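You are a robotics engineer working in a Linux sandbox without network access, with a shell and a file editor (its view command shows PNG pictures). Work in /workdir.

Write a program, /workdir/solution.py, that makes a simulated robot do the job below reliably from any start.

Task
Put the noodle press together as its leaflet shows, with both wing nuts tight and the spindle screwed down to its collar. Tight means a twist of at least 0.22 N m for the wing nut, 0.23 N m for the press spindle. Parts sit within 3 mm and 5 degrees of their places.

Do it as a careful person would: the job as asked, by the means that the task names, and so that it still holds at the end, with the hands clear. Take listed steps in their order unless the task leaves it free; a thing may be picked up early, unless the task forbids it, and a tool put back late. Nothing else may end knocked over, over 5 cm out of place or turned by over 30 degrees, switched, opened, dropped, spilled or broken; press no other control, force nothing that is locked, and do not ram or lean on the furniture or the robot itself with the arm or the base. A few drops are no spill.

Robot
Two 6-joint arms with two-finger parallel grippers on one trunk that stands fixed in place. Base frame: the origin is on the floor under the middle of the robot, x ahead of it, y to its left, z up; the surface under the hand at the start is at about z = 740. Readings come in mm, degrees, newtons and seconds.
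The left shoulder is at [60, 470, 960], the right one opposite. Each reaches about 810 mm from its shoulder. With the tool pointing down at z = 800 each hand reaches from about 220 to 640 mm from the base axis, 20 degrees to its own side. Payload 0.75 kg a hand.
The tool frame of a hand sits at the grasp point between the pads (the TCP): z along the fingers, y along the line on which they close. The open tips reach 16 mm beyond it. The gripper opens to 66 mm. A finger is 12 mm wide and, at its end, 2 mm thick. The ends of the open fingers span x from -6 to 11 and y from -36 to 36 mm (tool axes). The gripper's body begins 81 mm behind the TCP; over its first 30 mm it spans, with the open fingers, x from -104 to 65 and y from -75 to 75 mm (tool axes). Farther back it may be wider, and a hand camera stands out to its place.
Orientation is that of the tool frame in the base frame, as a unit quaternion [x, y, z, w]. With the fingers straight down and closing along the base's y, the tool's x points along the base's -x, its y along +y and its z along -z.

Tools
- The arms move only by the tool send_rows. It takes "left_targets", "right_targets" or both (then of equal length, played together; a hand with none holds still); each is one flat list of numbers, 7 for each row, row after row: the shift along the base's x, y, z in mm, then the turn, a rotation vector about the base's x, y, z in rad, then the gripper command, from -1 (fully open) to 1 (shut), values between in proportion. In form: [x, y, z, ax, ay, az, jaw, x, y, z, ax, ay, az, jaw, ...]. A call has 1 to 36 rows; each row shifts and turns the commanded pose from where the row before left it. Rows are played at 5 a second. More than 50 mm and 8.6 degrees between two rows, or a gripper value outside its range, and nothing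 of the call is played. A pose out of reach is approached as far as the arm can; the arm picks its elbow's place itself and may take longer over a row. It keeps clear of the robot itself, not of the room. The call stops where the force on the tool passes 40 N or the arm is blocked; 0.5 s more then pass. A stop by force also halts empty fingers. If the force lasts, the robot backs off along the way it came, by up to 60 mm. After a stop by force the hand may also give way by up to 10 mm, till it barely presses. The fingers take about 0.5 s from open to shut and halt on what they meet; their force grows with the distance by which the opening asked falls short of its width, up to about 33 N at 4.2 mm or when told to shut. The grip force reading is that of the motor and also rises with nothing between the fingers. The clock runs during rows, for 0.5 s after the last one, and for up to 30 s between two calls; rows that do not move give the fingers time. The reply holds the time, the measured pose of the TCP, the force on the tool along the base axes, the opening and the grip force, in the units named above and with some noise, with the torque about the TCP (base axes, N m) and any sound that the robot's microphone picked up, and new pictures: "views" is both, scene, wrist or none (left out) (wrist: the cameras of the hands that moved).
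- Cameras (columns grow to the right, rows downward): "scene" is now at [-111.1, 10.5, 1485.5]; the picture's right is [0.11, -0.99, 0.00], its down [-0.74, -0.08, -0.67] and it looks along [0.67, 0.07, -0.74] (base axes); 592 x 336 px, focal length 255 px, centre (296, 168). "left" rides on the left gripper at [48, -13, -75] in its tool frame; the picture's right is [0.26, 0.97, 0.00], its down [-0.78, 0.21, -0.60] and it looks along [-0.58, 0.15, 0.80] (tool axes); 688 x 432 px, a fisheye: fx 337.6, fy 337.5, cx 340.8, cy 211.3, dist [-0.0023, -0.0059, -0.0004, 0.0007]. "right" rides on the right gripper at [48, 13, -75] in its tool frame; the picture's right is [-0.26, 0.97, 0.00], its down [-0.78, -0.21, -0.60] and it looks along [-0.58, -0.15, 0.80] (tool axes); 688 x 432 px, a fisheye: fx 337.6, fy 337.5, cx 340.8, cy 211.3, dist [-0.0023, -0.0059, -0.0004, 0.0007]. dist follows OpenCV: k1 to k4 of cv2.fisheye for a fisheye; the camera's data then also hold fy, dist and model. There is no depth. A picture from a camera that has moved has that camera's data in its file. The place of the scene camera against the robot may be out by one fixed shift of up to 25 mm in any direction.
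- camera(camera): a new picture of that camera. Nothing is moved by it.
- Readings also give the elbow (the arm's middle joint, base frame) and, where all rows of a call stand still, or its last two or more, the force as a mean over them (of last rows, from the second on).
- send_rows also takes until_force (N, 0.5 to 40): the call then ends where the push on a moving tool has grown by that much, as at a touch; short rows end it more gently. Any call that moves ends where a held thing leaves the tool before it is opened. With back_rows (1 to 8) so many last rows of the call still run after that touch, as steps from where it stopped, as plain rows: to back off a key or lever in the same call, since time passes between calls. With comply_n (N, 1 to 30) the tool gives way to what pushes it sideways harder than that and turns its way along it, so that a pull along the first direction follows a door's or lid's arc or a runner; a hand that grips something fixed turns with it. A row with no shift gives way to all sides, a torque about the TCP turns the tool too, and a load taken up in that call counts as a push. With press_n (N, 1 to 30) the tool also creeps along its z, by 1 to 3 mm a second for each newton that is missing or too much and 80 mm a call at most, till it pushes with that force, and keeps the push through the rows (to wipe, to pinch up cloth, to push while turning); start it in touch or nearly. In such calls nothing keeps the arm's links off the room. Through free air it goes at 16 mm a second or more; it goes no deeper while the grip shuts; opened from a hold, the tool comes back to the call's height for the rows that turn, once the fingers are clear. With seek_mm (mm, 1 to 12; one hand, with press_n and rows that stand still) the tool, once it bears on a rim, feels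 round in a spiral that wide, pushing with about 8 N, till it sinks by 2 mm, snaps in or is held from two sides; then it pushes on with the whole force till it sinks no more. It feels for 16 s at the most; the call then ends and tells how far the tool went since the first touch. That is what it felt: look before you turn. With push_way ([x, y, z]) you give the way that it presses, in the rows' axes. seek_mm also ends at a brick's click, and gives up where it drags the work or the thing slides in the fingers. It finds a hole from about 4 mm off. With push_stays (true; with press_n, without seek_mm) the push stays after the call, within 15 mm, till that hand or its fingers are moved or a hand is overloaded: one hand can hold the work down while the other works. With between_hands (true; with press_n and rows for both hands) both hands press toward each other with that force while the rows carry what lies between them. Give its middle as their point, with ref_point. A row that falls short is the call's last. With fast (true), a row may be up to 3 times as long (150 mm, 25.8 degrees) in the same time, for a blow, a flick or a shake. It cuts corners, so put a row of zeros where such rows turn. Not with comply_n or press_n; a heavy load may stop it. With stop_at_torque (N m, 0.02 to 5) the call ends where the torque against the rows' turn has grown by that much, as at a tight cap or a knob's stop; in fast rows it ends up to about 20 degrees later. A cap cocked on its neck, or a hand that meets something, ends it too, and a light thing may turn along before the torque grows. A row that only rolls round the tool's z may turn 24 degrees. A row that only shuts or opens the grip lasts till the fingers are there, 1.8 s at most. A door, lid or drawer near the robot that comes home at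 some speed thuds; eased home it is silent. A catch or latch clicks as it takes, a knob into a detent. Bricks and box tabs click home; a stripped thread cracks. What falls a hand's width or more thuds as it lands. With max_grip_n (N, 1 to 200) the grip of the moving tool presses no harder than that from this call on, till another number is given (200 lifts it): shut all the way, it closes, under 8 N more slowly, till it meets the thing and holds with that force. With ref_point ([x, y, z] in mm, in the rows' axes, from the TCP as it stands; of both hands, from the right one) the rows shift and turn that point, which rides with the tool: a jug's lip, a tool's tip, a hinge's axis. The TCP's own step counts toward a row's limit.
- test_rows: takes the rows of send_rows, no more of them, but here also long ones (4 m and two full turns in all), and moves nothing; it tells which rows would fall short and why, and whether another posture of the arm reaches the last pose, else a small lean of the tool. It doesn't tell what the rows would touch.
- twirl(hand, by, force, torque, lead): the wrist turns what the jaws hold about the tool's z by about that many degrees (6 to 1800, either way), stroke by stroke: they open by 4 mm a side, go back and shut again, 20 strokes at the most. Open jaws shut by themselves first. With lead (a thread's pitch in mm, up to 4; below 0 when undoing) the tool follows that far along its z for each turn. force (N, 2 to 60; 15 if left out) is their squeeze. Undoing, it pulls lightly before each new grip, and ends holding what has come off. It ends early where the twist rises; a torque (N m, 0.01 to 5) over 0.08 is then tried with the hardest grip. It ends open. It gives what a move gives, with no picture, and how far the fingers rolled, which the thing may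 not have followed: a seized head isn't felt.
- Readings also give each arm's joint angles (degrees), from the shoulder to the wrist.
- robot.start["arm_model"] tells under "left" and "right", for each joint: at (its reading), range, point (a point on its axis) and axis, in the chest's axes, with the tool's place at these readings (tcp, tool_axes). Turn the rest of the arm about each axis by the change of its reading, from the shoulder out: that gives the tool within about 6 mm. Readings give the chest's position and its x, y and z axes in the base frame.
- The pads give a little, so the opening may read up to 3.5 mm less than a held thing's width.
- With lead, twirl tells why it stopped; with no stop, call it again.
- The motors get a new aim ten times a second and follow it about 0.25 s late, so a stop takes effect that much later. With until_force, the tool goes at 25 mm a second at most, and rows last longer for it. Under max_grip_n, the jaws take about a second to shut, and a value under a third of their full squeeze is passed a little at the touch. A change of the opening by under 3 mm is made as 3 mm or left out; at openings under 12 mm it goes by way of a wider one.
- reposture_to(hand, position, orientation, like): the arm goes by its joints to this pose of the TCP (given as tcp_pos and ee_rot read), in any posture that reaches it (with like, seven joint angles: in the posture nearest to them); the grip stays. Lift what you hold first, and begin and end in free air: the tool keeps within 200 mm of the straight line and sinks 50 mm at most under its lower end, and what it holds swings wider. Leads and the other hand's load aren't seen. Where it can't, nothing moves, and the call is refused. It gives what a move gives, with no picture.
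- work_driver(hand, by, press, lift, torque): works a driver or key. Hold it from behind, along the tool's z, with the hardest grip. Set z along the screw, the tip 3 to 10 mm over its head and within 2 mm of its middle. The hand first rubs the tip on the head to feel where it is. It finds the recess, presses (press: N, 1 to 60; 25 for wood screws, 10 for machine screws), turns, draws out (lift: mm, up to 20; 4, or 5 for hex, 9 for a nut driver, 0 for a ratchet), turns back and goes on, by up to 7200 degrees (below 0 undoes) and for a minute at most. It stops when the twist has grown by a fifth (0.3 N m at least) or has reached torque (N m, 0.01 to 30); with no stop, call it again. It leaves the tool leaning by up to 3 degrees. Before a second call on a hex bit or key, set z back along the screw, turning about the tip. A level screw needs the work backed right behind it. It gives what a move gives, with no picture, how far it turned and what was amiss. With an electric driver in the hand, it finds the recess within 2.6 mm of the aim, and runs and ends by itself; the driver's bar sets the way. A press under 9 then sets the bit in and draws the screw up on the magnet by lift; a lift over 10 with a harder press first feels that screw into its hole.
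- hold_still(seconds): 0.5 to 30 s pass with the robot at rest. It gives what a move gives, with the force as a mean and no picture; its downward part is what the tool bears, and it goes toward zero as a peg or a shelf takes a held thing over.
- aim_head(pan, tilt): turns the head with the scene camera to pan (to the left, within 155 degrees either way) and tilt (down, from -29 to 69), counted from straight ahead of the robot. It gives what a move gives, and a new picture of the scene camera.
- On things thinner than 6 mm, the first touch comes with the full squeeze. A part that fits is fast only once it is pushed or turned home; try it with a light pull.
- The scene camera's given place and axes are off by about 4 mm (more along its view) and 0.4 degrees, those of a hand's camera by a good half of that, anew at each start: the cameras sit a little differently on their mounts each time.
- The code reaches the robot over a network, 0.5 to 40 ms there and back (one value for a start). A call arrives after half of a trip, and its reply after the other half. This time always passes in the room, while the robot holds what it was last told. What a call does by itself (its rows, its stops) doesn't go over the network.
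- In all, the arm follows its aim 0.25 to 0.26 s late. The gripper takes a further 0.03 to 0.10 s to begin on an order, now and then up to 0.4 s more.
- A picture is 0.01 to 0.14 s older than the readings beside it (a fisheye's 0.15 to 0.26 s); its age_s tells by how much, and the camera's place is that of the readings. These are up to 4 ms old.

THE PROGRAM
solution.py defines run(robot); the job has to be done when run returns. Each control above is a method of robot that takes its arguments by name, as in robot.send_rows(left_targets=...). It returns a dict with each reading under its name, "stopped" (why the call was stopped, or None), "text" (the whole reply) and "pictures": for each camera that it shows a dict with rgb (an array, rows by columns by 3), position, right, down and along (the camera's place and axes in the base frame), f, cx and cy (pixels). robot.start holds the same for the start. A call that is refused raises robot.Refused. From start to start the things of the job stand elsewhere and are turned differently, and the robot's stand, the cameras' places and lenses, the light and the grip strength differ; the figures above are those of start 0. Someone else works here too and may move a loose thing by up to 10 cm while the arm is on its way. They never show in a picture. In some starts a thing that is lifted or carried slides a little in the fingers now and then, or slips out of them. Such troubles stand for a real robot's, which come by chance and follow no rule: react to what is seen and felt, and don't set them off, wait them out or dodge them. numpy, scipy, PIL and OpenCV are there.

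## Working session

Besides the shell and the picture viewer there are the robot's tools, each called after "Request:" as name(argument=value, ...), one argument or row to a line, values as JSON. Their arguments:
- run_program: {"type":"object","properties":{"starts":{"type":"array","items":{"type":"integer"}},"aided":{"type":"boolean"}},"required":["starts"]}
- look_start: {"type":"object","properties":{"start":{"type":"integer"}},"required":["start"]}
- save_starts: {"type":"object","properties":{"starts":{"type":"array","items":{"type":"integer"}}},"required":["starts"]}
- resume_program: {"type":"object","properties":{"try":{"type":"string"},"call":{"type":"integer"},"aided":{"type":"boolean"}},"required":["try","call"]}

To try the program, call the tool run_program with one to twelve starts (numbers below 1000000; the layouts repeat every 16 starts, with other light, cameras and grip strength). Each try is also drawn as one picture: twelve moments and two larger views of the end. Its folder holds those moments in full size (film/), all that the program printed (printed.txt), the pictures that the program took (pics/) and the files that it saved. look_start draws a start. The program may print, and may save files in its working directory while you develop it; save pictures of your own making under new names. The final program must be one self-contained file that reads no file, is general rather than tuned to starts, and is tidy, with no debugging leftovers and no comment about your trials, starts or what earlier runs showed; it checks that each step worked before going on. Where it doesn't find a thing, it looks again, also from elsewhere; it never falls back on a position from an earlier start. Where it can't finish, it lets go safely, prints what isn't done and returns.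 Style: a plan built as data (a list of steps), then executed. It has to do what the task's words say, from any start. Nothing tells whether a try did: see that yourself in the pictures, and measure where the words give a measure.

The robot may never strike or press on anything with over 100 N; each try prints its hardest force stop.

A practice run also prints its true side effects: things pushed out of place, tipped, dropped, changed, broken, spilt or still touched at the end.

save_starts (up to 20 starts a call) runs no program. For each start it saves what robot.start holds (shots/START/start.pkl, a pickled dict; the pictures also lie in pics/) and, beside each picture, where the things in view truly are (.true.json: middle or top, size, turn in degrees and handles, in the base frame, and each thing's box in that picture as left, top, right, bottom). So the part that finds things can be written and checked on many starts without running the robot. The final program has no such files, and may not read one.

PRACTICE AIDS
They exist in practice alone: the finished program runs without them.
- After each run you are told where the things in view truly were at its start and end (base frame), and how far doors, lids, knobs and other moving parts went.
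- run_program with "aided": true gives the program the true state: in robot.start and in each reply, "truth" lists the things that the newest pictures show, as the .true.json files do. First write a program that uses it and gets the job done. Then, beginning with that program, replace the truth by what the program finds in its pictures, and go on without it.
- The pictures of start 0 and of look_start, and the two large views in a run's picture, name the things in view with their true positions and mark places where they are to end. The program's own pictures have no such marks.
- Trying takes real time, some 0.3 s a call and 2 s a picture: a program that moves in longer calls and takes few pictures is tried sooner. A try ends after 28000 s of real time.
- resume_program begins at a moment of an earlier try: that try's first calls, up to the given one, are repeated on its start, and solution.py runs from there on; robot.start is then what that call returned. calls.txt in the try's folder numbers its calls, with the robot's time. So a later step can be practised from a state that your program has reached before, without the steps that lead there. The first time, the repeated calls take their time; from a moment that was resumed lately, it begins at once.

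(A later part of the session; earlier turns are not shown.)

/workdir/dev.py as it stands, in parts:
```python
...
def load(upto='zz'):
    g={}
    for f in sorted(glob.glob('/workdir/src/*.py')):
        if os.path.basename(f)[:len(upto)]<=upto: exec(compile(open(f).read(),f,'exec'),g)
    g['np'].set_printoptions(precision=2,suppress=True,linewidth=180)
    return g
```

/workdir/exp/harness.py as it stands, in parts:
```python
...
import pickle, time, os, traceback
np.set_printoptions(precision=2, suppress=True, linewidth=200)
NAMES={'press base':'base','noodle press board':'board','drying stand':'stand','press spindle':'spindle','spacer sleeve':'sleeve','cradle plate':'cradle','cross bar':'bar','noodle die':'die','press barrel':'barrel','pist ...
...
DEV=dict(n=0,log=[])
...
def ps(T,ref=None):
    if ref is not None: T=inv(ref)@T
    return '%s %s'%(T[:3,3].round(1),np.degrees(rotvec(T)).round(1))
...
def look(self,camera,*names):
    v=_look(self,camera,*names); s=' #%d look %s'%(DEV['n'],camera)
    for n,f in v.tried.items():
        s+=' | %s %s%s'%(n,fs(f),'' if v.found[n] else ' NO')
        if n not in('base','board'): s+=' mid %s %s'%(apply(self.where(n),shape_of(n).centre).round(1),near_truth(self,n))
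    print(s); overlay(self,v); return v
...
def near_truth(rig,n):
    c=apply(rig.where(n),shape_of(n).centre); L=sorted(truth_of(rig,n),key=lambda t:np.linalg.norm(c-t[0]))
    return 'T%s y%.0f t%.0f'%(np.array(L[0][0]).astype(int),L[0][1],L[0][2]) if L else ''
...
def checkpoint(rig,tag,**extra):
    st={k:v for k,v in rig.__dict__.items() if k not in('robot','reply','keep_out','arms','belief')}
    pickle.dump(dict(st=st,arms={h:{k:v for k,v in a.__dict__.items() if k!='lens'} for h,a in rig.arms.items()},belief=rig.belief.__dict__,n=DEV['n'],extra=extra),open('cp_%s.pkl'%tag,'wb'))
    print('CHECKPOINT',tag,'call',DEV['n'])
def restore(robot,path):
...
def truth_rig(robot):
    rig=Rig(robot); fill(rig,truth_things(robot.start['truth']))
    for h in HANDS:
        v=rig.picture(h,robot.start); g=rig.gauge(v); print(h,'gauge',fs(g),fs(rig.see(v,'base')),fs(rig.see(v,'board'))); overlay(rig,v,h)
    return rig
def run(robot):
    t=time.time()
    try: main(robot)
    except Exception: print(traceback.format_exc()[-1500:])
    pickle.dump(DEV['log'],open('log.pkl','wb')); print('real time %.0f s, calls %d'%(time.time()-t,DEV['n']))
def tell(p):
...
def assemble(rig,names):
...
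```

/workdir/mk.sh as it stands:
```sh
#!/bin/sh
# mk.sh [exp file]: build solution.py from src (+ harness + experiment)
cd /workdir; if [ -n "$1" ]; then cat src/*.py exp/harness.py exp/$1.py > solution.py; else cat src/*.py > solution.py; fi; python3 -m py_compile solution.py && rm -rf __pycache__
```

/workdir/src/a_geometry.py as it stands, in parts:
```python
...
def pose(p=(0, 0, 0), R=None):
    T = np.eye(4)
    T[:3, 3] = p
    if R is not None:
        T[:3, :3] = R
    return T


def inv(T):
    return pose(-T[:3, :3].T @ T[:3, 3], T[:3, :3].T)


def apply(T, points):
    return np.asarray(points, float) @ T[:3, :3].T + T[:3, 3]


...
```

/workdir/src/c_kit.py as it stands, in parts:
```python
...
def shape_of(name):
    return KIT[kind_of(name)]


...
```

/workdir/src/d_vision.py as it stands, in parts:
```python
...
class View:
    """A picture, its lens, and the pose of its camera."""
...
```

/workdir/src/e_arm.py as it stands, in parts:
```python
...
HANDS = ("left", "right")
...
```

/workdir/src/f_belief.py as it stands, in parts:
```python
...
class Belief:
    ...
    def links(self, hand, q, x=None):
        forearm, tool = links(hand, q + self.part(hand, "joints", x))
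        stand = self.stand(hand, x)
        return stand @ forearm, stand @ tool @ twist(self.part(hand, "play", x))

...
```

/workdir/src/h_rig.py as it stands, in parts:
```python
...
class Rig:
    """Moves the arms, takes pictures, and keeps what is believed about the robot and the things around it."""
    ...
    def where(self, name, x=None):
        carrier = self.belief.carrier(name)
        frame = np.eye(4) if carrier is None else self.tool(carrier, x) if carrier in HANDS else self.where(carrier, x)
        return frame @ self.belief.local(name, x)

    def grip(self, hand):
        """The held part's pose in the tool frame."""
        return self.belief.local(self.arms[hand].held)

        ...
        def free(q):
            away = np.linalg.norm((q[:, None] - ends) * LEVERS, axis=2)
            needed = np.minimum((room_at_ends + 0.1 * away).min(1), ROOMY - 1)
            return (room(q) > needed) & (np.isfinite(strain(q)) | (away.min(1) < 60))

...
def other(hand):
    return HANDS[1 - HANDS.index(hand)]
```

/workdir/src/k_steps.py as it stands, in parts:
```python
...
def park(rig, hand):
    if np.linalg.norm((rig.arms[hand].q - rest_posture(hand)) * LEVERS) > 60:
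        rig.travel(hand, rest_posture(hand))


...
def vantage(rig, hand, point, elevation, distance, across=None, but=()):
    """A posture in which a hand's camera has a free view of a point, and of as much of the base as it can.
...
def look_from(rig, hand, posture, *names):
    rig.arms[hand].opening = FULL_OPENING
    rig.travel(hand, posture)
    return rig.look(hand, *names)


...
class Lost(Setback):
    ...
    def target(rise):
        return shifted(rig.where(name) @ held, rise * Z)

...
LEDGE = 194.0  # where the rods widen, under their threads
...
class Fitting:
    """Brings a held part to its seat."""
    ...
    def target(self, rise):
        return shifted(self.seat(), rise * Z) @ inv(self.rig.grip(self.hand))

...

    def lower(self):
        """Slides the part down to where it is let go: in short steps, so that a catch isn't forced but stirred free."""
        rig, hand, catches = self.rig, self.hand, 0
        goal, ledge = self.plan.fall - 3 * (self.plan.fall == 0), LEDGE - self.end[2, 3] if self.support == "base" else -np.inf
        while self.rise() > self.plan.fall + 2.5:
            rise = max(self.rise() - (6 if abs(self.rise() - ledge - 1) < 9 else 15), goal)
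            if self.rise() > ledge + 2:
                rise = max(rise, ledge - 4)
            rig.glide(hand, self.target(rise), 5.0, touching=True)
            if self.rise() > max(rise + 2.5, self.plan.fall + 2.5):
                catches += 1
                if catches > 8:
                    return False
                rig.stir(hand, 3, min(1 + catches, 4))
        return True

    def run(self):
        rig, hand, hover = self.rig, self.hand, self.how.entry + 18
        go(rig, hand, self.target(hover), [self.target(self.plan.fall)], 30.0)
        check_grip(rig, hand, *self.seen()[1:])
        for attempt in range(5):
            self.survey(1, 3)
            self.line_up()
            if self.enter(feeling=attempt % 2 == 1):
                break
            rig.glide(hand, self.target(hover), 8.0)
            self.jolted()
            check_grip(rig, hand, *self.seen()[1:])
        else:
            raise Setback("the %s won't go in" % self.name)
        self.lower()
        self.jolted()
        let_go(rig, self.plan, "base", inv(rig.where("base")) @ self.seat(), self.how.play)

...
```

```bash
cd /workdir && python3 - <<'E'
p='/workdir/src/k_steps.py'; s=open(p).read()
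a=s.index('    def lower(self):'); b=s.index('    def run(self):')
s=s[:a]+'''    def lower(self):
        """Slides the part down to where it is let go: in short steps, so that a catch isn't forced but stirred free."""
        rig, hand, fall, catches = self.rig, self.hand, self.plan.fall, 0
        ledge = LEDGE - self.end[2, 3] if self.support == "base" else -np.inf
        enough = fall + (6 if fall else 2.5)
        while self.rise() > enough:
            near_ledge = -8 < self.rise() - ledge < 10
            rise = max(self.rise() - (6 if near_ledge else 18), fall - 3, ledge - 4 if self.rise() > ledge + 2 else -np.inf)
            rig.glide(hand, self.target(rise), 5.0, touching=True)
            if self.rise() > max(rise + (2.5 if near_ledge or rise < 0 else 6), enough):
                catches += 1
                if catches > 8:
                    return False
                rig.stir(hand, 3, min(1 + catches, 4))
        return True

'''+s[b:]
open(p,'w').write(s)
p='/workdir/exp/harness.py'; s=open(p).read()
s=s.replace("np.set_printoptions(precision=2","""_print=print
def print(*a,**k):
    with open('log.txt','a') as f: _print(*a,file=f)
def say(*a): print(*a); _print(*a)
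np.set_printoptions(precision=2""",1)
s=s.replace("except Exception: print(traceback.format_exc()[-1500:])","except Exception: print(traceback.format_exc()); say(traceback.format_exc()[-250:])")
s=s.replace("print('real time %.0f s, calls %d'","say('real time %.0f s, calls %d'")
s=s.replace("print('CHECKPOINT',tag,'call',DEV['n'])","print('CHECKPOINT',tag,'call',DEV['n'])")
s+='''
SHOTS=[]
def keep(rig,view,tag):
    SHOTS.append(dict(tag=tag,owner=view.owner,picture=view.raw,pose=view.pose,truth=rig.reply.get('truth'),arms={h:(rig.belief.links(h,a.q),a.width) for h,a in rig.arms.items()}))
    pickle.dump(SHOTS,open('shots.pkl','wb'))
_vinit=View.__init__
def vinit(self,picture): _vinit(self,picture); self.raw=picture
View.__init__=vinit
def tr(rig):
    h=[h for h in HANDS if rig.arms[h].held]
    if not h: return ''
    n=rig.arms[h[0]].held
    return '%s %s F%s'%(ps(rig.where(n),rig.where('base')),near_truth(rig,n),np.round(rig.reply[h[0]+'_contact_force']))
_lower=Fitting.lower
def lower(self):
    g,s=Rig.glide,Rig.stir
    def glide(r,h,goal,*a,**k):
        x=g(r,h,goal,*a,**k); print('      glide to %.0f'%((inv(r.where('base'))@goal@r.grip(h))[2,3]),tr(r)); return x
    def stir(r,h,*a,**k):
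        s(r,h,*a,**k); print('      stir',a,tr(r))
    Rig.glide,Rig.stir=glide,stir
    try: return _lower(self)
    finally: Rig.glide,Rig.stir=g,s
Fitting.lower=lower
'''
open(p,'w').write(s)
E
cat > exp/e20.py <<'E'
def survey(rig):
    for h in HANDS: park(rig,h)
    v=rig.look('scene','board'); keep(rig,v,'scene')
    B=rig.where('base')
    for h,p in (('left',(-20,310)),('left',(-70,100)),('right',(-20,-260)),('right',(60,-60))):
        if h=='right': park(rig,'left')
        v=look_from(rig,h,vantage(rig,h,apply(B,(*p,0)),80,330),'board'); keep(rig,v,'survey')
    for n in ('nut right','nut left','die','piston','barrel'):
        c=apply(rig.where(n),shape_of(n).centre); h='left' if c[1]>0 else 'right'; park(rig,other(h)); across=None
        if n in('die','piston','barrel') and abs(rig.where(n)[2,2])>0.99: continue
        for k in range(2):
            v=look_from(rig,h,vantage(rig,h,c,60,150,across,[n]),'board'); keep(rig,v,n); across=c-v.pose[:3,3]
    checkpoint(rig,'surveyed')
def main(robot):
    rig=truth_rig(robot); survey(rig)
    assemble(rig,['cradle','sleeve left','sleeve right','bar'])
E
./mk.sh e20
```

```text
(no output)
```

Request:
run_program(
  starts=[10,7,9,13,3,11,15,14],
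  aided=true,
)

```text
start 10: the program ran to its end; ended at 343 s after 135 calls; force stops 0; side effects: press base is still touched; picture: runs/028_start10/film.png
truly, at the start (base frame, mm): cradle plate middle [390.0, 265.0, 759.0], turned -91.0 degrees; noodle die middle [633.0, 8.0, 764.0], turned 62.0 degrees; press barrel middle [622.0, 195.0, 789.0], turned -90.0 degrees; piston middle [507.0, 336.0, 769.0], turned 10.0 degrees; spacer sleeve middle [577.0, -257.0, 807.0], turned -90.0 degrees; spacer sleeve middle [577.0, -307.0, 807.0], turned -90.0 degrees; cross bar middle [482.0, 190.0, 760.0], turned -90.0 degrees; wing nut middle [419.0, -137.0, 761.0], turned -76.0 degrees; wing nut middle [374.0, -289.0, 761.0], turned 121.0 degrees; press spindle middle [577.0, -365.0, 803.0], turned 0.0 degrees; press base middle [507.0, -60.0, 857.0], turned -90.0 degrees; noodle press board middle [507.0, -60.0, 746.0], turned -90.0 degrees
truly, at the end (base frame, mm): cradle plate middle [517.0, -63.0, 834.0], turned -84.0 degrees; noodle die middle [633.0, 8.0, 764.0], turned 62.0 degrees; press barrel middle [622.0, 195.0, 789.0], turned -90.0 degrees; piston middle [507.0, 336.0, 769.0], turned 10.0 degrees; spacer sleeve middle [510.0, 7.0, 886.0], turned -1.0 degrees; spacer sleeve middle [525.0, -132.0, 886.0], turned -112.0 degrees; cross bar middle [482.0, 190.0, 760.0], turned -90.0 degrees; wing nut middle [419.0, -134.0, 760.0], turned -76.0 degrees; wing nut middle [373.0, -287.0, 760.0], turned 122.0 degrees; press spindle middle [577.0, -365.0, 803.0], turned 0.0 degrees; press base middle [517.0, -63.0, 857.0], turned -84.0 degrees; noodle press board middle [507.0, -60.0, 746.0], turned -90.0 degrees; drying stand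 middle [577.0, -315.0, 775.0], turned -90.0 degrees; noodle press leaflet middle [814.0, -131.0, 873.0], turned -88.0 degrees
 in go
    rig.travel(hand, postures[0], speed)
    ~~~~~~~~~~^^^^^^^^^^^^^^^^^^^^^^^^^^
  File "solution.py", line 1113, in travel
    raise Setback("the %s arm was stopped on its way" % hand)
<run_path>.Setback: the left arm was stopped on its way

real time 411 s, calls 134

start 7: the program ran to its end; ended at 376 s after 123 calls; force stops 0; side effects: press sleeve2 is still touched; picture: runs/028_start7/film.png
truly, at the start (base frame, mm): cradle plate middle [392.0, 240.0, 759.0], turned -90.0 degrees; noodle die middle [584.0, 144.0, 764.0], turned 167.0 degrees; press barrel middle [617.0, 234.0, 789.0], turned -153.0 degrees; piston middle [548.0, 274.0, 781.0], turned -177.0 degrees; spacer sleeve middle [577.0, -207.0, 807.0], turned -90.0 degrees; spacer sleeve middle [577.0, -257.0, 807.0], turned -90.0 degrees; cross bar middle [477.0, 216.0, 760.0], turned 82.0 degrees; wing nut middle [666.0, -108.0, 761.0], turned 85.0 degrees; wing nut middle [478.0, -284.0, 761.0], turned 25.0 degrees; press spindle middle [577.0, -315.0, 803.0], turned 0.0 degrees; press base middle [507.0, -10.0, 857.0], turned -90.0 degrees; noodle press board middle [507.0, -10.0, 746.0], turned -90.0 degrees
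truly, at the end (base frame, mm): cradle plate middle [507.0, -10.0, 834.0], turned -90.0 degrees; noodle die middle [584.0, 144.0, 764.0], turned 167.0 degrees; press barrel middle [617.0, 234.0, 789.0], turned -153.0 degrees; piston middle [548.0, 274.0, 781.0], turned -177.0 degrees; spacer sleeve middle [507.0, 61.0, 886.0], turned -26.0 degrees; spacer sleeve middle [508.0, -80.0, 955.0], turned 41.0 degrees; cross bar middle [477.0, 216.0, 760.0], turned 82.0 degrees; wing nut middle [666.0, -105.0, 760.0], turned 85.0 degrees; press spindle middle [577.0, -315.0, 803.0], turned 0.0 degrees; press base middle [507.0, -10.0, 857.0], turned -90.0 degrees; noodle press board middle [507.0, -10.0, 746.0], turned -90.0 degrees; drying stand middle [577.0, -265.0, 775.0], turned -90.0 degrees; noodle press leaflet middle [824.0, -91.0, 873.0], turned -84.0 degrees
           ~~~~~~~~~~~~^^
Refused: row 1 steps farther than a row can; nothing moved

real time 427 s, calls 121

start 9: the program ran to its end; ended at 422 s after 161 calls; force stops 0; side effects: none; picture: runs/028_start9/film.png
truly, at the start (base frame, mm): cradle plate middle [342.0, 190.0, 759.0], turned -90.0 degrees; noodle die middle [572.0, -161.0, 764.0], turned -166.0 degrees; press barrel middle [572.0, 195.0, 789.0], turned -90.0 degrees; piston middle [495.0, 200.0, 781.0], turned 9.0 degrees; spacer sleeve middle [527.0, -257.0, 807.0], turned -90.0 degrees; spacer sleeve middle [527.0, -307.0, 807.0], turned -90.0 degrees; cross bar middle [432.0, 190.0, 760.0], turned -90.0 degrees; wing nut middle [298.0, 60.0, 761.0], turned -7.0 degrees; wing nut middle [363.0, -236.0, 761.0], turned 85.0 degrees; press spindle middle [527.0, -365.0, 803.0], turned 0.0 degrees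; press base middle [457.0, -60.0, 857.0], turned -90.0 degrees; noodle press board middle [457.0, -60.0, 746.0], turned -90.0 degrees; drying stand middle [527.0, -315.0, 775.0], turned -90.0 degrees
truly, at the end (base frame, mm): cradle plate middle [458.0, -61.0, 834.0], turned -90.0 degrees; noodle die middle [572.0, -161.0, 764.0], turned -166.0 degrees; press barrel middle [572.0, 195.0, 789.0], turned -90.0 degrees; piston middle [495.0, 200.0, 781.0], turned 9.0 degrees; spacer sleeve middle [458.0, 9.0, 886.0], turned -28.0 degrees; spacer sleeve middle [456.0, -130.0, 886.0], turned 74.0 degrees; cross bar middle [457.0, -61.0, 939.0], turned -90.0 degrees; wing nut middle [294.0, 60.0, 760.0], turned -7.0 degrees; wing nut middle [363.0, -239.0, 760.0], turned 85.0 degrees; press spindle middle [527.0, -365.0, 803.0], turned 0.0 degrees; press base middle [457.0, -60.0, 857.0], turned -90.0 degrees; noodle press board middle [457.0, -60.0, 746.0], turned -90.0 degrees; drying stand middle [527.0, -315.0, 775.0], turned -90.0 degrees; noodle press leaflet middle [769.0, -66.0, 873.0], turned -94.0 degrees
real time 448 s, calls 160

start 13: the program ran to its end; ended at 35 s after 12 calls; force stops 0; side effects: none; picture: runs/028_start13/film.png
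truly, at the start (base frame, mm): cradle plate middle [392.0, 340.0, 759.0], turned -90.0 degrees; noodle die middle [617.0, 261.0, 764.0], turned -11.0 degrees; press barrel middle [583.0, 398.0, 789.0], turned 29.0 degrees; piston middle [509.0, 497.0, 769.0], turned 48.0 degrees; spacer sleeve middle [577.0, -107.0, 807.0], turned -90.0 degrees; spacer sleeve middle [577.0, -157.0, 807.0], turned -90.0 degrees; cross bar middle [482.0, 340.0, 760.0], turned -90.0 degrees; wing nut middle [348.0, -55.0, 761.0], turned -55.0 degrees; press spindle middle [577.0, -215.0, 803.0], turned 0.0 degrees; press base middle [507.0, 90.0, 857.0], turned -90.0 degrees; noodle press board middle [507.0, 90.0, 746.0], turned -90.0 degrees
truly, at the end (base frame, mm): cradle plate middle [392.0, 340.0, 759.0], turned -90.0 degrees; noodle die middle [617.0, 261.0, 764.0], turned -11.0 degrees; press barrel middle [583.0, 398.0, 789.0], turned 29.0 degrees; piston middle [509.0, 497.0, 769.0], turned 48.0 degrees; spacer sleeve middle [577.0, -107.0, 807.0], turned -90.0 degrees; spacer sleeve middle [577.0, -157.0, 807.0], turned -90.0 degrees; cross bar middle [482.0, 340.0, 760.0], turned -90.0 degrees; wing nut middle [629.0, -276.0, 761.0], turned -154.0 degrees; wing nut middle [348.0, -55.0, 761.0], turned -55.0 degrees; press spindle middle [577.0, -215.0, 803.0], turned 0.0 degrees; press base middle [507.0, 90.0, 857.0], turned -90.0 degrees; noodle press board middle [507.0, 90.0, 746.0], turned -90.0 degrees; drying stand middle [577.0, -165.0, 775.0], turned -90.0 degrees; noodle press leaflet middle [828.0, 113.0, 873.0], turned -96.0 degrees
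); across=None
            ~~~~~~~~~^^^
  File "solution.py", line 1041, in where
    carrier = self.belief.carrier(name)
  File "solution.py", line 778, in carrier
    return self.anchors[name][0]
           ~~~~~~~~~~~~^^^^^^
KeyError: 'nut right'

real time 29 s, calls 11

start 3: the program ran to its end; ended at 189 s after 58 calls; force stops 0; side effects: press cradle is still touched; picture: runs/028_start3/film.png
truly, at the start (base frame, mm): cradle plate middle [276.0, 287.0, 759.0], turned -110.0 degrees; noodle die middle [256.0, -68.0, 764.0], turned 1.0 degrees; press barrel middle [443.0, 227.0, 789.0], turned -15.0 degrees; piston middle [438.0, 337.0, 781.0], turned 103.0 degrees; spacer sleeve middle [477.0, -207.0, 807.0], turned -90.0 degrees; spacer sleeve middle [477.0, -257.0, 807.0], turned -90.0 degrees; cross bar middle [375.0, 318.0, 760.0], turned 86.0 degrees; wing nut middle [221.0, 31.0, 748.0], turned -109.0 degrees; wing nut middle [394.0, -243.0, 761.0], turned -118.0 degrees; press spindle middle [477.0, -315.0, 803.0], turned 0.0 degrees; press base middle [407.0, -10.0, 857.0], turned -90.0 degrees; noodle press board middle [407.0, -10.0, 746.0], turned -90.0 degrees; drying stand middle [477.0, -265.0, 775.0], turned -90.0 degrees; noodle press leaflet middle [722.0, -21.0, 873.0], turned -91.0 degrees
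truly, at the end (base frame, mm): cradle plate middle [408.0, -9.0, 953.0], turned 90.0 degrees; noodle die middle [256.0, -68.0, 764.0], turned 1.0 degrees; press barrel middle [443.0, 227.0, 789.0], turned -15.0 degrees; piston middle [438.0, 337.0, 781.0], turned 103.0 degrees; spacer sleeve middle [477.0, -207.0, 807.0], turned -90.0 degrees; spacer sleeve middle [477.0, -257.0, 807.0], turned -90.0 degrees; cross bar middle [375.0, 318.0, 760.0], turned 86.0 degrees; wing nut middle [221.0, 31.0, 748.0], turned -109.0 degrees; wing nut middle [395.0, -241.0, 760.0], turned -118.0 degrees; press spindle middle [477.0, -315.0, 803.0], turned 0.0 degrees; press base middle [407.0, -10.0, 857.0], turned -90.0 degrees; noodle press board middle [407.0, -10.0, 746.0], turned -90.0 degrees; drying stand middle [477.0, -265.0, 775.0], turned -90.0 degrees; noodle press leaflet middle [722.0, -21.0, 873.0], turned -91.0 degrees
           ~~~~~~~~~~~~^^
Refused: row 1 steps farther than a row can; nothing moved

real time 197 s, calls 56

start 11: the program ran to its end; ended at 387 s after 143 calls; force stops 0; side effects: press sleeve2 is still touched; picture: runs/028_start11/film.png
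truly, at the start (base frame, mm): cradle plate middle [323.0, 373.0, 759.0], turned 95.0 degrees; noodle die middle [304.0, 92.0, 764.0], turned -161.0 degrees; press barrel middle [568.0, 408.0, 789.0], turned -42.0 degrees; piston middle [397.0, 515.0, 760.0], turned -176.0 degrees; spacer sleeve middle [527.0, -107.0, 807.0], turned -90.0 degrees; spacer sleeve middle [527.0, -157.0, 807.0], turned -90.0 degrees; cross bar middle [432.0, 340.0, 760.0], turned -90.0 degrees; wing nut middle [427.0, -45.0, 761.0], turned 176.0 degrees; wing nut middle [281.0, -47.0, 750.0], turned 60.0 degrees; press spindle middle [527.0, -215.0, 803.0], turned 0.0 degrees; press base middle [457.0, 90.0, 857.0], turned -90.0 degrees; noodle press board middle [457.0, 90.0, 746.0], turned -90.0 degrees; drying stand middle [527.0, -165.0, 775.0], turned -90.0 degrees; noodle press leaflet middle [757.0, 39.0, 873.0], turned -86.0 degrees
truly, at the end (base frame, mm): cradle plate middle [456.0, 89.0, 834.0], turned -90.0 degrees; noodle die middle [304.0, 92.0, 764.0], turned -161.0 degrees; press barrel middle [568.0, 408.0, 789.0], turned -42.0 degrees; piston middle [397.0, 515.0, 760.0], turned -176.0 degrees; spacer sleeve middle [457.0, 160.0, 886.0], turned -60.0 degrees; spacer sleeve middle [459.0, 21.0, 979.0], turned -19.0 degrees; cross bar middle [432.0, 340.0, 760.0], turned -90.0 degrees; wing nut middle [424.0, -45.0, 760.0], turned 176.0 degrees; wing nut middle [281.0, -47.0, 750.0], turned 61.0 degrees; press spindle middle [527.0, -215.0, 803.0], turned 0.0 degrees; press base middle [457.0, 90.0, 857.0], turned -90.0 degrees; noodle press board middle [457.0, 90.0, 746.0], turned -90.0 degrees; noodle press leaflet middle [757.0, 39.0, 873.0], turned -86.0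 degrees; drying stand middle [527.0, -165.0, 775.0], turned -90.0 degrees
           ~~~~~~~~~~~~^^
Refused: row 25 steps farther than a row can; nothing moved

real time 410 s, calls 141

start 15: the program ran to its end; ended at 404 s after 139 calls; force stops 0; side effects: press sleeve2 is still touched; picture: runs/028_start15/film.png
truly, at the start (base frame, mm): cradle plate middle [292.0, 339.0, 759.0], turned -99.0 degrees; noodle die middle [241.0, 171.0, 764.0], turned -30.0 degrees; press barrel middle [491.0, 299.0, 789.0], turned -90.0 degrees; piston middle [472.0, 369.0, 781.0], turned -135.0 degrees; spacer sleeve middle [477.0, -157.0, 807.0], turned -90.0 degrees; spacer sleeve middle [477.0, -207.0, 807.0], turned -90.0 degrees; cross bar middle [382.0, 290.0, 760.0], turned -90.0 degrees; wing nut middle [224.0, -36.0, 749.0], turned 63.0 degrees; wing nut middle [282.0, 85.0, 761.0], turned 101.0 degrees; press spindle middle [477.0, -265.0, 803.0], turned 0.0 degrees; press base middle [407.0, 40.0, 857.0], turned -90.0 degrees; noodle press board middle [407.0, 40.0, 746.0], turned -90.0 degrees; drying stand middle [477.0, -215.0, 775.0], turned -90.0 degrees; noodle press leaflet middle [730.0, 10.0, 873.0], turned -101.0 degrees; staff t-shirt middle [574.0, 572.0, 784.0], its own corners (two of the hem, then the upper outer ends) [[480.0, 564.0, 744.0], [585.0, 591.0, 742.0], [494.0, 443.0, 752.0], [504.0, 632.0, 741.0]], the middle of its top edge [685.0, 540.0, 745.0], 12% lying open
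truly, at the end (base frame, mm): cradle plate middle [407.0, 38.0, 834.0], turned 91.0 degrees; noodle die middle [241.0, 171.0, 764.0], turned -30.0 degrees; press barrel middle [491.0, 299.0, 789.0], turned -90.0 degrees; piston middle [472.0, 369.0, 781.0], turned -135.0 degrees; spacer sleeve middle [407.0, 110.0, 886.0], turned -51.0 degrees; spacer sleeve middle [408.0, -31.0, 930.0], turned -15.0 degrees; cross bar middle [382.0, 290.0, 760.0], turned -90.0 degrees; wing nut middle [224.0, -36.0, 749.0], turned 62.0 degrees; wing nut middle [281.0, 88.0, 760.0], turned 101.0 degrees; press spindle middle [477.0, -266.0, 803.0], turned 0.0 degrees; press base middle [407.0, 39.0, 857.0], turned -90.0 degrees; noodle press board middle [407.0, 40.0, 746.0], turned -90.0 degrees; drying stand middle [478.0, -216.0, 775.0], turned -90.0 degrees; noodle press leaflet middle [730.0, 10.0, 873.0], turned -101.0 degrees
           ~~~~~~~~~~~~^^
Refused: row 1 steps farther than a row can; nothing moved

real time 536 s, calls 137

start 14: the program ran to its end; ended at 124 s after 40 calls; force stops 0; side effects: none; picture: runs/028_start14/film.png
truly, at the start (base frame, mm): cradle plate middle [385.0, 322.0, 759.0], turned -85.0 degrees; noodle die middle [326.0, 77.0, 760.0], turned -17.0 degrees; press barrel middle [531.0, 398.0, 777.0], turned -179.0 degrees; piston middle [622.0, 334.0, 781.0], turned 162.0 degrees; spacer sleeve middle [577.0, -207.0, 807.0], turned -90.0 degrees; spacer sleeve middle [577.0, -257.0, 807.0], turned -90.0 degrees; cross bar middle [554.0, 266.0, 760.0], turned 81.0 degrees; wing nut middle [460.0, -389.0, 750.0], turned 97.0 degrees; wing nut middle [399.0, -45.0, 761.0], turned -86.0 degrees; press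 spindle middle [577.0, -315.0, 803.0], turned 0.0 degrees; press base middle [507.0, -10.0, 857.0], turned -90.0 degrees; noodle press board middle [507.0, -10.0, 746.0], turned -90.0 degrees; drying stand middle [577.0, -265.0, 775.0], turned -90.0 degrees
truly, at the end (base frame, mm): cradle plate middle [387.0, 322.0, 759.0], turned -85.0 degrees; noodle die middle [326.0, 77.0, 760.0], turned -17.0 degrees; press barrel middle [531.0, 398.0, 777.0], turned -179.0 degrees; piston middle [622.0, 334.0, 781.0], turned 162.0 degrees; spacer sleeve middle [577.0, -207.0, 807.0], turned -90.0 degrees; spacer sleeve middle [577.0, -257.0, 807.0], turned -90.0 degrees; cross bar middle [554.0, 266.0, 760.0], turned 81.0 degrees; wing nut middle [460.0, -389.0, 750.0], turned 97.0 degrees; wing nut middle [399.0, -42.0, 760.0], turned -86.0 degrees; press spindle middle [577.0, -315.0, 803.0], turned 0.0 degrees; press base middle [507.0, -10.0, 857.0], turned -90.0 degrees; noodle press board middle [507.0, -10.0, 746.0], turned -90.0 degrees; drying stand middle [577.0, -265.0, 775.0], turned -90.0 degrees; noodle press leaflet middle [822.0, -71.0, 873.0], turned -81.0 degrees
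olution.py", line 1657, in run
    check_grip(rig, hand, *self.seen()[1:])
    ~~~~~~~~~~^^^^^^^^^^^^^^^^^^^^^^^^^^^^^
  File "solution.py", line 1539, in check_grip
    raise Lost("the %s has slipped" % name)
<run_path>.Lost: the cradle has slipped

real time 102 s, calls 39
```

```bash
cd /workdir
for s in 10; do echo "=== $s"; sed -n '/CHECKPOINT surveyed/,$p' runs/028_start$s/log.txt | grep -v 'settle' | cut -c1-190 | head -75; done
```

```text
=== 10
CHECKPOINT surveyed call 22
PLAN cradle l 4.1 fall100 pt[28  0 12] w7 take 45/89 put 45/90 0s
 #24 look left | base 0.00/0 z0.0 NO | board 0.62/12 z0.7 NO | cradle 0.79/338 z1.3 mid [390.2 266.  759.2] T[390 265 759] y-91 t0
 #26 look left | base 0.00/0 z0.0 NO | board 0.56/9 z0.5 NO | cradle 0.70/352 z0.7 mid [390.2 265.9 759.2] T[390 265 759] y-91 t0
    width 6.0
 #33 look left | base 0.48/29 z0.5 | cradle 0.48/147 z2.1 mid [506.4 -59.6 988.2] T[507 -60 987] y-89 t1
 #35 look right | base 0.64/292 z1.5 | cradle 0.85/348 z3.6 mid [508.3 -60.7 985.6] T[507 -60 987] y-89 t1
 #38 look right | base 0.53/162 z1.0 | cradle 0.57/183 z2.5 mid [507.3 -61.  986.2] T[507 -60 987] y-89 t1
 #43 look right | base 0.54/153 z0.5 | cradle 0.63/199 z1.2 mid [507.1 -60.5 975.1] T[507 -60 976] y-90 t2
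    line_up [ -0.1   0.5 141.1] [-0.1  0.3 -0. ] doubt 0.75
    enter True feel=False off [ -0.3  -0.7 126. ] [0.3 0.  0.4]
      glide to 195 [  0.1   0.4 197.1] [   0.1   -0.5 -179.6] T[507 -59 957] y-89 t1 F[ 11. -11.  -2.]
      glide to 191 [  0.2   0.7 192.8] [   0.1   -0.4 -179.6] T[507 -59 953] y-89 t1 F[ 12. -12.  -3.]
      glide to 187 [ -0.1   0.6 192.1] [  -0.1   -0.6 -179.6] T[507 -59 952] y-89 t2 F[-7.  7.  1.]
      stir (3, 2) [ -0.9   1.2 192.4] [   1.2    0.6 -179.5] T[506 -59 952] y-90 t2 F[ 12. -12.  -0.]
      glide to 186 [ -0.8  -1.1 187.6] [   0.1   -0.1 -179.8] T[506 -61 947] y-90 t1 F[-10.  10.  -4.]
      glide to 182 [ -0.6  -1.  182.9] [ -0.3   0.3 179.9] T[506 -61 943] y-90 t2 F[ 3. -1.  0.]
      glide to 172 [ -0.7  -1.1 175. ] [ -0.5   0.6 180. ] T[506 -61 935] y-90 t2 F[ 2. -1.  0.]
    lower [  0.7   1.1 100. ] [ 0.4  0.3 -0. ]
 #52 ['heard: thud']
 #54 look left | base 0.60/99 z1.0 | cradle 0.85/146 z0.4 mid [506.9 -59.9 834. ] T[507 -60 834] y-90 t0
DONE cradle 78 s sim 97 real
CHECKPOINT cradle call 54
PLAN sleeve left r 0.4 fall0 pt[ 0  0 76] w21 take 50/165 put 50/-105 0s
 #56 look right | base 0.00/0 z0.0 NO | board 0.48/9 z0.3 NO | sleeve left 0.63/65 z0.6 mid [ 575.6 -256.2  807. ] T[ 577 -257  807] y-90 t0
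 #58 look right | base 0.00/0 z0.0 NO | board 0.63/14 z0.3 NO | sleeve left 0.74/114 z0.7 mid [ 575.6 -256.4  806.9] T[ 577 -257  807] y-90 t0
    width 20.8
 #66 look right | base 0.00/0 z0.0 NO | sleeve left 0.73/114 z1.6 mid [ 501.2   11.5 1022. ] T[ 503   12 1025] y-4 t1
 #68 look left | base 0.69/278 z1.0 | sleeve left 0.37/25 z3.6 mid [ 503.3   13.6 1024. ] T[ 503   12 1025] y-4 t1
 #70 look left | base 0.60/140 z0.8 | sleeve left 0.72/90 z2.3 mid [ 504.    13.3 1024.6] T[ 503   12 1025] y-4 t1
 #73 look left | base 0.72/236 z0.7 | sleeve left 0.40/35 z1.0 mid [ 504.    13.6 1024.5] T[ 503   12 1025] y-4 t1
 #76 look left | base 0.73/238 z0.5 | sleeve left 0.38/42 z0.8 mid [ 507.1   10.1 1012.3] T[ 507    9 1013] y-6 t4
    line_up [ -0.2  -0.3 126.3] [-0.3 -0.  -0.2] doubt 0.83
    enter True feel=False off [  0.7   0.3 110.6] [0.1 0.1 0. ]
      glide to 194 [ -0.8  70.1 192.6] [ -0.6   0.2 165.3] T[505   9 991] y-5 t2 F[2. 1. 3.]
      glide to 187 [ -0.6  70.3 186.6] [ -0.3   0.1 165.3] T[506   9 985] y-6 t2 F[1. 0. 2.]
      glide to 181 [ -0.2  69.9 181. ] [ -0.1  -0.2 165.1] T[506   9 979] y-6 t2 F[0. 1. 2.]
      glide to 163 [  0.   70.4 163.9] [  0.1  -0.4 165. ] T[506   9 962] y-6 t2 F[1. 2. 3.]
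      glide to 146 [  0.8  70.8 149.6] [ -0.2  -0.6 164.9] T[507   9 948] y-7 t2 F[2. 4. 3.]
      glide to 132 [  0.9  70.9 135.9] [ -0.3  -0.5 164.9] T[507   9 934] y-7 t1 F[1. 4. 4.]
      glide to 118 [  0.7  71.3 123.2] [ -0.5  -0.7 164.8] T[507  10 922] y-7 t1 F[3. 4. 3.]
      glide to 105 [  0.9  71.  109.1] [ -0.3  -0.4 164.8] T[507  10 908] y-7 t1 F[2. 3. 3.]
      glide to 91 [ 0.6 71.3 94.5] [ -0.5  -0.3 164.9] T[507  10 893] y-7 t1 F[2. 4. 3.]
      glide to 86 [ 0.5 71.3 90. ] [ -0.4  -0.3 164.8] T[507  10 889] y-7 t1 F[1. 4. 3.]
    lower [-0.1 -1.4  1. ] [-0.2  0.3 -0.1]
 #90 look right | base 0.00/0 z0.0 NO | sleeve left 0.00/0 z0.0 NO mid [506.9  10.1 886. ] T[507  11 886] y-7 t0
DONE sleeve left 91 s sim 110 real
CHECKPOINT sleeve_left call 90
PLAN sleeve right r 0.2 fall0 pt[ 0  0 76] w21 take 20/-135 put 20/-165 0s
 #93 look right | base 0.74/133 z0.8 | board 0.70/42 z0.6 | sleeve right 0.49/53 z0.7 mid [ 577.1 -306.9  807.1] T[ 577 -307  807] y-90 t0
 #95 look right | base 0.73/116 z0.7 | board 0.66/35 z0.4 | sleeve right 0.52/66 z0.3 mid [ 577.2 -306.9  807.2] T[ 577 -307  807] y-90 t0
    width 20.4
 #103 look right | base 0.69/89 z0.7 | sleeve right 0.46/50 z0.5 mid [ 505.6 -132.8 1025.8] T[ 506 -133 1025] y-120 t0
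 #105 look left | base 0.76/209 z1.4 | sleeve right 0.83/51 z1.0 mid [ 505.4 -132.8 1024.8] T[ 506 -133 1025] y-120 t1
 #107 look left | base 0.60/49 z0.7 | sleeve right 0.87/104 z0.9 mid [ 505.5 -132.8 1025.1] T[ 506 -133 1025] y-120 t1
 #110 look left | base 0.61/50 z0.3 | sleeve right 0.81/115 z0.3 mid [ 507.2 -129.8 1012.6] T[ 507 -130 1013] y-119 t1
    line_up [ -0.2   1.1 126.6] [ 0.3  0.2 -0.1] doubt 0.68
    enter True feel=False off [  0.3  -0.5 115.1] [ 0.2 -0.1 -0.1]
      glide to 190 [ -0.3 -70.5 193.6] [  0.   -0.2 -75.4] T[ 506 -130  991] y-119 t0 F[6. 4. 2.]
      glide to 188 [  0.  -70.2 192.6] [  0.1  -0.2 -75.3] T[ 507 -130  990] y-119 t1 F[7. 5. 3.]
      stir (3, 2) [ -2.9 -71.5 183.8] [ -1.2   0.2 -75.7] T[ 506 -130  980] y-114 t1 F[ 0. -1.  1.]
      glide to 166 [ -0.7 -71.  166.1] [ -0.5  -0.1 -75.3] T[ 507 -130  963] y-113 t1 F[8. 7. 3.]
      glide to 148 [  0.9 -69.7 152. ] [  0.2  -0.1 -75.5] T[ 507 -130  949] y-113 t0 F[-1. -1.  7.]
      glide to 134 [  1.5 -69.  142.8] [  0.5  -0.1 -75.5] T[ 508 -130  940] y-113 t0 F[-2. -2. 10.]
 #118 send_rows STOPPED None ['right hand out of reach, approached as far as the arm can: row 3 (row 3: the arm would meet the other arm; short by 7.0 mm and 1.0 degrees)']
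      stir (3, 3) [  1.4 -68.9 142.4] [  0.3  -0.1 -75.8] T[ 507 -130  939] y-113 t1 F[-11. -12.   3.]
      glide to 124 [  1.1 -68.4 131. ] [  0.6   0.5 -75.6] T[ 507 -129  928] y-113 t1 F[-11. -11.  16.]
 #120 send_rows STOPPED None ['right hand out of reach, approached as far as the arm can: row 3 (row 3: the arm would meet the other arm; short by 10.0 mm and 1.0 degrees)']
      stir (3, 4) [  3.9 -69.1 130. ] [  0.2   0.6 -75.2] T[ 510 -130  927] y-112 t1 F[-12. -16.  12.]
 #121 send_rows STOPPED None ['right hand out of reach, approached as far as the arm can: row 1 (row 1: the arm would meet the other arm; short by 5.0 mm and 1.0 degrees)']
      glide to 112 [  4.  -69.1 129.8] [  0.2   0.6 -75.2] T[ 510 -130  927] y-112 t1 F[-11. -14.  13.]
 #122 send_rows STOPPED None ['right hand out of reach, approached as far as the arm can: row 3 (row 3: the arm would meet the other arm; short by 14.0 mm and 2.0 degrees)']
      stir (3, 4) [  7.  -69.4 118.7] [  0.1   2.  -76.4] T[ 515 -131  916] y-113 t1 F[-18. -24.  11.]
 #123 send_rows STOPPED None ['right hand out of reach, approached as far as the arm can: row 1 (row 1: the arm would meet the other arm; short by 6.0 mm and 1.0 degrees)']
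      glide to 101 [  7.1 -69.5 118.6] [  0.1   2.  -76.4] T[ 515 -131  916] y-113 t1 F[-17. -24.  11.]
```

```bash
cd /workdir && for s in 3 7 11 15 14; do echo "=== $s"; sed -n '/Traceback/q;p' runs/028_start$s/log.txt | tail -9 | cut -c1-170; done; grep CHECK runs/028_start9/log.txt
```

```text
=== 3
 #49 look right | base 0.58/61 z0.3 | cradle 0.67/342 z1.0 mid [406.6 -10.2 974.4] T[407 -10 975] y90 t0
    line_up [  0.4   0.2 140.4] [ 0.1  0.3 -0. ] doubt 0.61
    enter True feel=False off [ -0.5   0.8 128. ] [ 0.5 -0.1 -0.3]
      glide to 197 [  0.3  -0.8 199.5] [  0.2   0.7 179.7] T[407 -10 959] y90 t5 F[ 1. -4.  2.]
      glide to 193 [  0.3  -1.2 198.5] [  0.2   0.9 179.6] T[407 -10 958] y90 t5 F[ 2. -3.  6.]
      stir (3, 2) [  0.8   0.2 192.5] [  0.4  -0.6 179.3] T[408  -9 952] y90 t8 F[ 5. -5.  7.]
      glide to 187 [  0.7   0.5 192.9] [ -0.3   0.6 179.9] T[408  -9 952] y90 t8 F[  8. -10.   2.]
      stir (3, 3) [  0.8   0.3 193.6] [ -0.6   0.7 179.4] T[408  -9 953] y90 t8 F[  9. -13.   0.]
      glide to 188 [  0.8   0.4 193.5] [ -0.4   0.6 179.8] T[408  -9 953] y90 t8 F[-6. 11. -2.]
=== 7
      glide to 193 [  1.6 -69.  196.2] [ -0.5  -0.9 150.3] T[508 -80 994] y31 t1 F[7. 6. 2.]
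      stir (3, 2) [ -0.4 -73.3 185.6] [ -0.4   1.4 150.9] T[507 -81 983] y39 t2 F[-0.  0.  1.]
      glide to 168 [  1.2 -68.1 173.7] [ -0.   -0.5 150.3] T[508 -79 971] y40 t1 F[-2. -4.  8.]
      stir (3, 3) [  1.1 -71.7 171.8] [ -0.6   0.8 150.9] T[508 -80 969] y42 t1 F[9. 6. 4.]
      glide to 154 [  2.4 -68.1 170.3] [ -0.3  -1.7 150.1] T[508 -80 967] y41 t1 F[ 4. -1.  9.]
      stir (3, 4) [  2.1 -69.9 168.9] [ -0.4  -0.9 150.4] T[508 -80 965] y41 t2 F[7. 4. 5.]
      glide to 151 [  2.3 -68.4 163.1] [  0.1  -1.3 150.3] T[508 -80 959] y41 t2 F[-4. -7. 14.]
      stir (3, 4) [  2.3 -70.5 163.6] [ -0.4  -0.4 150.8] T[508 -81 959] y42 t2 F[8. 4. 5.]
      glide to 146 [  2.9 -67.6 159.9] [  0.4  -2.2 149.8] T[508 -80 955] y41 t2 F[-2. -8. 16.]
=== 11
      glide to 196 [  1.6 -69.8 198. ] [  0.5   0.  -60.4] T[458  20 995] y-17 t0 F[ 5. 10.  1.]
      glide to 192 [  1.3 -69.7 194.8] [  0.5   0.  -60.2] T[458  20 992] y-16 t0 F[ 5. 10.  1.]
 #138 send_rows STOPPED None ['right hand out of reach, approached as far as the arm can: row 4 (row 4: the arm would meet the other arm; short by 8.0 mm and 1.0 degrees)
      stir (3, 2) [ -0.3 -68.8 188.6] [  0.2   1.1 -60.8] T[457  21 986] y-17 t1 F[-3. -9. -1.]
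      glide to 183 [  0.9 -67.8 185.7] [  0.5   0.5 -60.1] T[458  21 983] y-17 t2 F[7. 7. 6.]
 #140 send_rows STOPPED None ['right hand out of reach, approached as far as the arm can: row 3 (row 3: the arm would meet the other arm; short by 17.0 mm and 2.0 degrees
      stir (3, 3) [  3.6 -67.6 181.6] [  0.1   0.7 -60. ] T[459  21 979] y-19 t4 F[ -8. -16.   3.]
 #141 send_rows STOPPED None ['right hand out of reach, approached as far as the arm can: row 3 (row 3: the arm would meet the other arm; short by 4.0 mm and 0.0 degrees)
      glide to 164 [  3.5 -67.6 181.5] [  0.2   0.6 -60. ] T[459  21 979] y-19 t4 F[1. 2. 9.]
=== 15
      glide to 189 [  0.4 -70.5 188.6] [  0.3   0.3 -14.9] T[407 -32 986] y-15 t0 F[7. 9. 2.]
      glide to 183 [  0.2 -70.5 183.9] [  0.3   0.3 -14.9] T[408 -31 981] y-15 t0 F[7. 7. 2.]
      glide to 166 [  0.3 -70.5 165.1] [  0.1   0.4 -14.9] T[408 -31 963] y-15 t0 F[-1.  1.  2.]
      glide to 147 [  0.7 -69.6 148.9] [  0.3   0.6 -15. ] T[408 -31 947] y-15 t0 F[1. 1. 6.]
      glide to 131 [  0.4 -68.7 139.1] [  0.9   1.  -15.4] T[408 -30 937] y-15 t1 F[-1. -2. 14.]
      stir (3, 2) [ -0.1 -69.9 137.4] [  0.3   1.2 -14.8] T[408 -31 935] y-15 t1 F[3. 0. 7.]
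      glide to 119 [  0.7 -68.1 134.1] [  1.3   0.8 -15.4] T[408 -30 932] y-15 t1 F[-1. -4. 17.]
      stir (3, 3) [  0.2 -69.3 135.2] [  1.1   0.7 -14.9] T[408 -31 933] y-15 t1 F[7. 7. 3.]
      glide to 117 [  1.3 -68.2 132.7] [  1.5   0.6 -15.2] T[408 -31 930] y-15 t1 F[-3. -6. 17.]
=== 14
 #26 look left | base 0.74/232 z1.5 | board 0.67/37 z0.8
CHECKPOINT surveyed call 26
PLAN cradle l 2.7 fall90 pt[28  0 12] w7 take 35/-85 put 35/90 0s
 #28 look left | base 0.00/0 z0.0 NO | board 0.78/25 z0.4 NO | cradle 0.84/293 z1.5 mid [384.1 322.5 758.8] T[385 322 759] y-85 t0
 #30 look left | base 0.00/0 z0.0 NO | board 0.75/24 z0.6 NO | cradle 0.83/317 z1.2 mid [384.1 322.7 758.7] T[385 322 759] y-85 t0
    settle 1.4|6 2.8|1 0.7|0
 #35 send_rows STOPPED stopped in row 6 (left hand): the held thing left the tool; the commanded pose is now the measured one []
    width 0.0
 #39 look left | base 0.66/56 z0.6 | cradle 0.15/53 z2.6 NO mid [508.  -11.5 989.8] T[387 322 759] y-85 t0
CHECKPOINT surveyed call 24
CHECKPOINT cradle call 55
CHECKPOINT sleeve_left call 88
CHECKPOINT sleeve_right call 119
CHECKPOINT bar call 160
```

```bash
cd /workdir && cat > lg.py <<'E'
import pickle,numpy as np,sys,glob
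from scipy.spatial.transform import Rotation as Ro
np.set_printoptions(precision=1,suppress=True,linewidth=200)
# lg.py run hand first last truthname
run,h,a,b,name=sys.argv[1:6]; L=pickle.load(open(glob.glob('/workdir/runs/%s/log.pkl'%run)[0],'rb'))
for n,nm,ar,r in L:
    if not int(a)<=n<=int(b): continue
    t=[(np.array(x['centre']).astype(int).tolist(),int(x['yaw']),x['tilt']) for x in r.get('truth',[]) if name in x['name']]
    rows=np.array(ar.get(h+'_targets',[0]*7)).reshape(-1,7)
    print(n,'%.1f'%r['clock'],len(rows),rows[:,:3].sum(0),'tcp',np.array(r[h+'_tcp_pos']),'F',np.array(r[h+'_contact_force']),'w',r[h+'_gripper_width'],r[h+'_grasp_force'],t,(r['stopped'] or '')[:30])
E
python3 lg.py 028_start14 left 30 36 cradle; python3 lg.py 027_start4 left 7 12 cradle; python3 lg.py 026_start4 left 5 10 cradle;  python3 lg.py 028_start10 left 27 31 cradle
```

```text
30 96.8 1 [-0. -0.  0.] tcp [414.6 309.6 787.4] F [-1.2  1.1  2.6] w 26.0 0.1 [([385, 322, 759], -85, 0)] 
31 99.5 10 [ 6.7 -4.3 -2.8] tcp [417.9 306.5 782.9] F [-4.4  3.1  2. ] w 26.0 0.0 [([385, 322, 759], -85, 0)] 
32 102.0 10 [-2.2  1.9 -1.2] tcp [415.9 309.1 782. ] F [-4.3  3.5  2.9] w 26.0 0.0 [([385, 322, 759], -85, 0)] 
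33 103.7 6 [ -2.   -4.6 -13. ] tcp [415.3 307.7 768.6] F [-4.   3.6  2.7] w 26.0 0.1 [([385, 322, 759], -85, 0)] 
34 105.1 3 [-0.3  1.5  3. ] tcp [415.2 307.6 768.6] F [-1.9  0.9  0.4] w 6.4 26.4 [([384, 322, 759], -85, 0)] 
35 107.1 6 [-1.3  1.6 34.5] tcp [413.7 307.5 797.4] F [-0.7  0.8 -0.3] w 0.0 20.5 [([387, 322, 759], -85, 0)] stopped in row 6 (left hand): 
36 112.8 25 [ 100.1 -111.5  261.5] tcp [ 519.2  195.3 1042.6] F [ 3.6 -1.6 -1.3] w 0.0 20.7 [([387, 322, 759], -85, 0)] 
7 15.5 5 [ 1.6 -1.5 11.5] tcp [301.8 357.3 779.5] F [ 0.4  0.7 -4.4] w 25.9 0.0 [([276, 380, 759], -109, 0)] 
8 18.0 10 [ -7.8  10.3 -15.3] tcp [299.4 362.2 769.7] F [ 0.7 -1.5  2.6] w 25.9 0.0 [([276, 380, 759], -109, 0)] 
9 20.5 10 [ 1.2 -2.7  1.2] tcp [300.9 358.7 771.6] F [ 0.5 -1.4  3.7] w 25.9 0.1 [([276, 380, 759], -109, 0)] 
10 21.9 3 [ 3.5 -4.   3.3] tcp [300.6 358.9 771.6] F [-1.1  0.8  0.1] w 6.2 32.9 [([276, 380, 759], -109, 0)] 
11 23.9 6 [ 3.6 -1.6 34.3] tcp [301.8 358.6 802.5] F [-1.4  0.7 -0.2] w 0.0 25.5 [([280, 378, 759], -109, 0)] stopped in row 6 (left hand): 
12 27.4 1 [0 0 0] tcp [301.8 358.6 802.5] F [-0.9  1.   0.6] w 0.0 25.6 [([280, 378, 759], -109, 0)] 
5 12.2 10 [ 2.1  3.4 -5.6] tcp [301.1 360.6 783.9] F [-0.5 -1.   3.2] w 25.9 0.1 [([276, 380, 759], -109, 0)] 
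6 13.9 6 [ -1.7  -3.5 -12.3] tcp [299.5 359.1 771.8] F [ 0.6 -0.9  2.1] w 25.9 0.1 [([276, 380, 759], -109, 0)] 
7 15.2 3 [ 3.5 -1.9  3.5] tcp [298.8 359.2 771.9] F [-1.3  1.4 -0.1] w 6.2 33.2 [([274, 380, 759], -109, 0)] 
8 17.0 6 [ 2.9 -1.7 34.4] tcp [299.6 358.9 800.9] F [-0.5 -0.1 -7.2] w 6.2 33.3 [([274, 379, 788], -109, 0)] 
9 20.5 1 [0 0 0] tcp [299.8 358.7 801.4] F [-0.6  1.2 -7.4] w 6.2 32.4 [([274, 379, 788], -109, 0)] 
10 26.8 28 [131.6 -63.6 266.5] tcp [ 438.7  291.9 1056.8] F [ 0.6  0.3 -5.9] w 6.2 32.9 [([423, 291, 1026], -49, 31)] 
27 86.5 10 [ 0.7  2.9 -5.3] tcp [360.8 271.6 780.7] F [-3.1  0.1  3.7] w 26.0 0.0 [([390, 265, 759], -91, 0)] 
28 88.3 6 [ -2.5  -3.6 -12.8] tcp [360.5 269.9 767.8] F [-3.2  1.   3. ] w 26.0 0.1 [([390, 265, 759], -91, 0)] 
29 90.1 3 [-0.7  1.   1.9] tcp [360.7 269.7 767.9] F [ 0.5  0.6 -0.1] w 6.0 33.4 [([391, 265, 759], -91, 0)] 
30 91.8 6 [-3.  -1.6 32.2] tcp [357.4 270.5 794. ] F [ 4.2  0.  -9. ] w 6.0 33.1 [([388, 266, 785], -90, 1)] 
31 97.0 22 [ 195.2 -217.2  398.3] tcp [ 563.8   46.2 1160.4] F [ 0.  -1.5 -5.8] w 6.0 32.8 [([594, 54, 1169], -75, 38)] 
```

```bash
cd /workdir && python3 - <<'E'
import cv2,numpy as np,glob
ims=[]
for s in (7,15):
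    im=cv2.imread('runs/028_start%d/film.png'%s); ims.append(im[600:1000,0:1280])
cv2.imwrite('pics/a.png',np.vstack(ims))
E
ls runs/028_start7/film
```

```text
00_0s.png
01_14s.png
02_44s.png
03_65s.png
04_88s.png
05_113s.png
06_136s.png
07_174s.png
08_214s.png
09_261s.png
10_331s.png
11_376s.png
```

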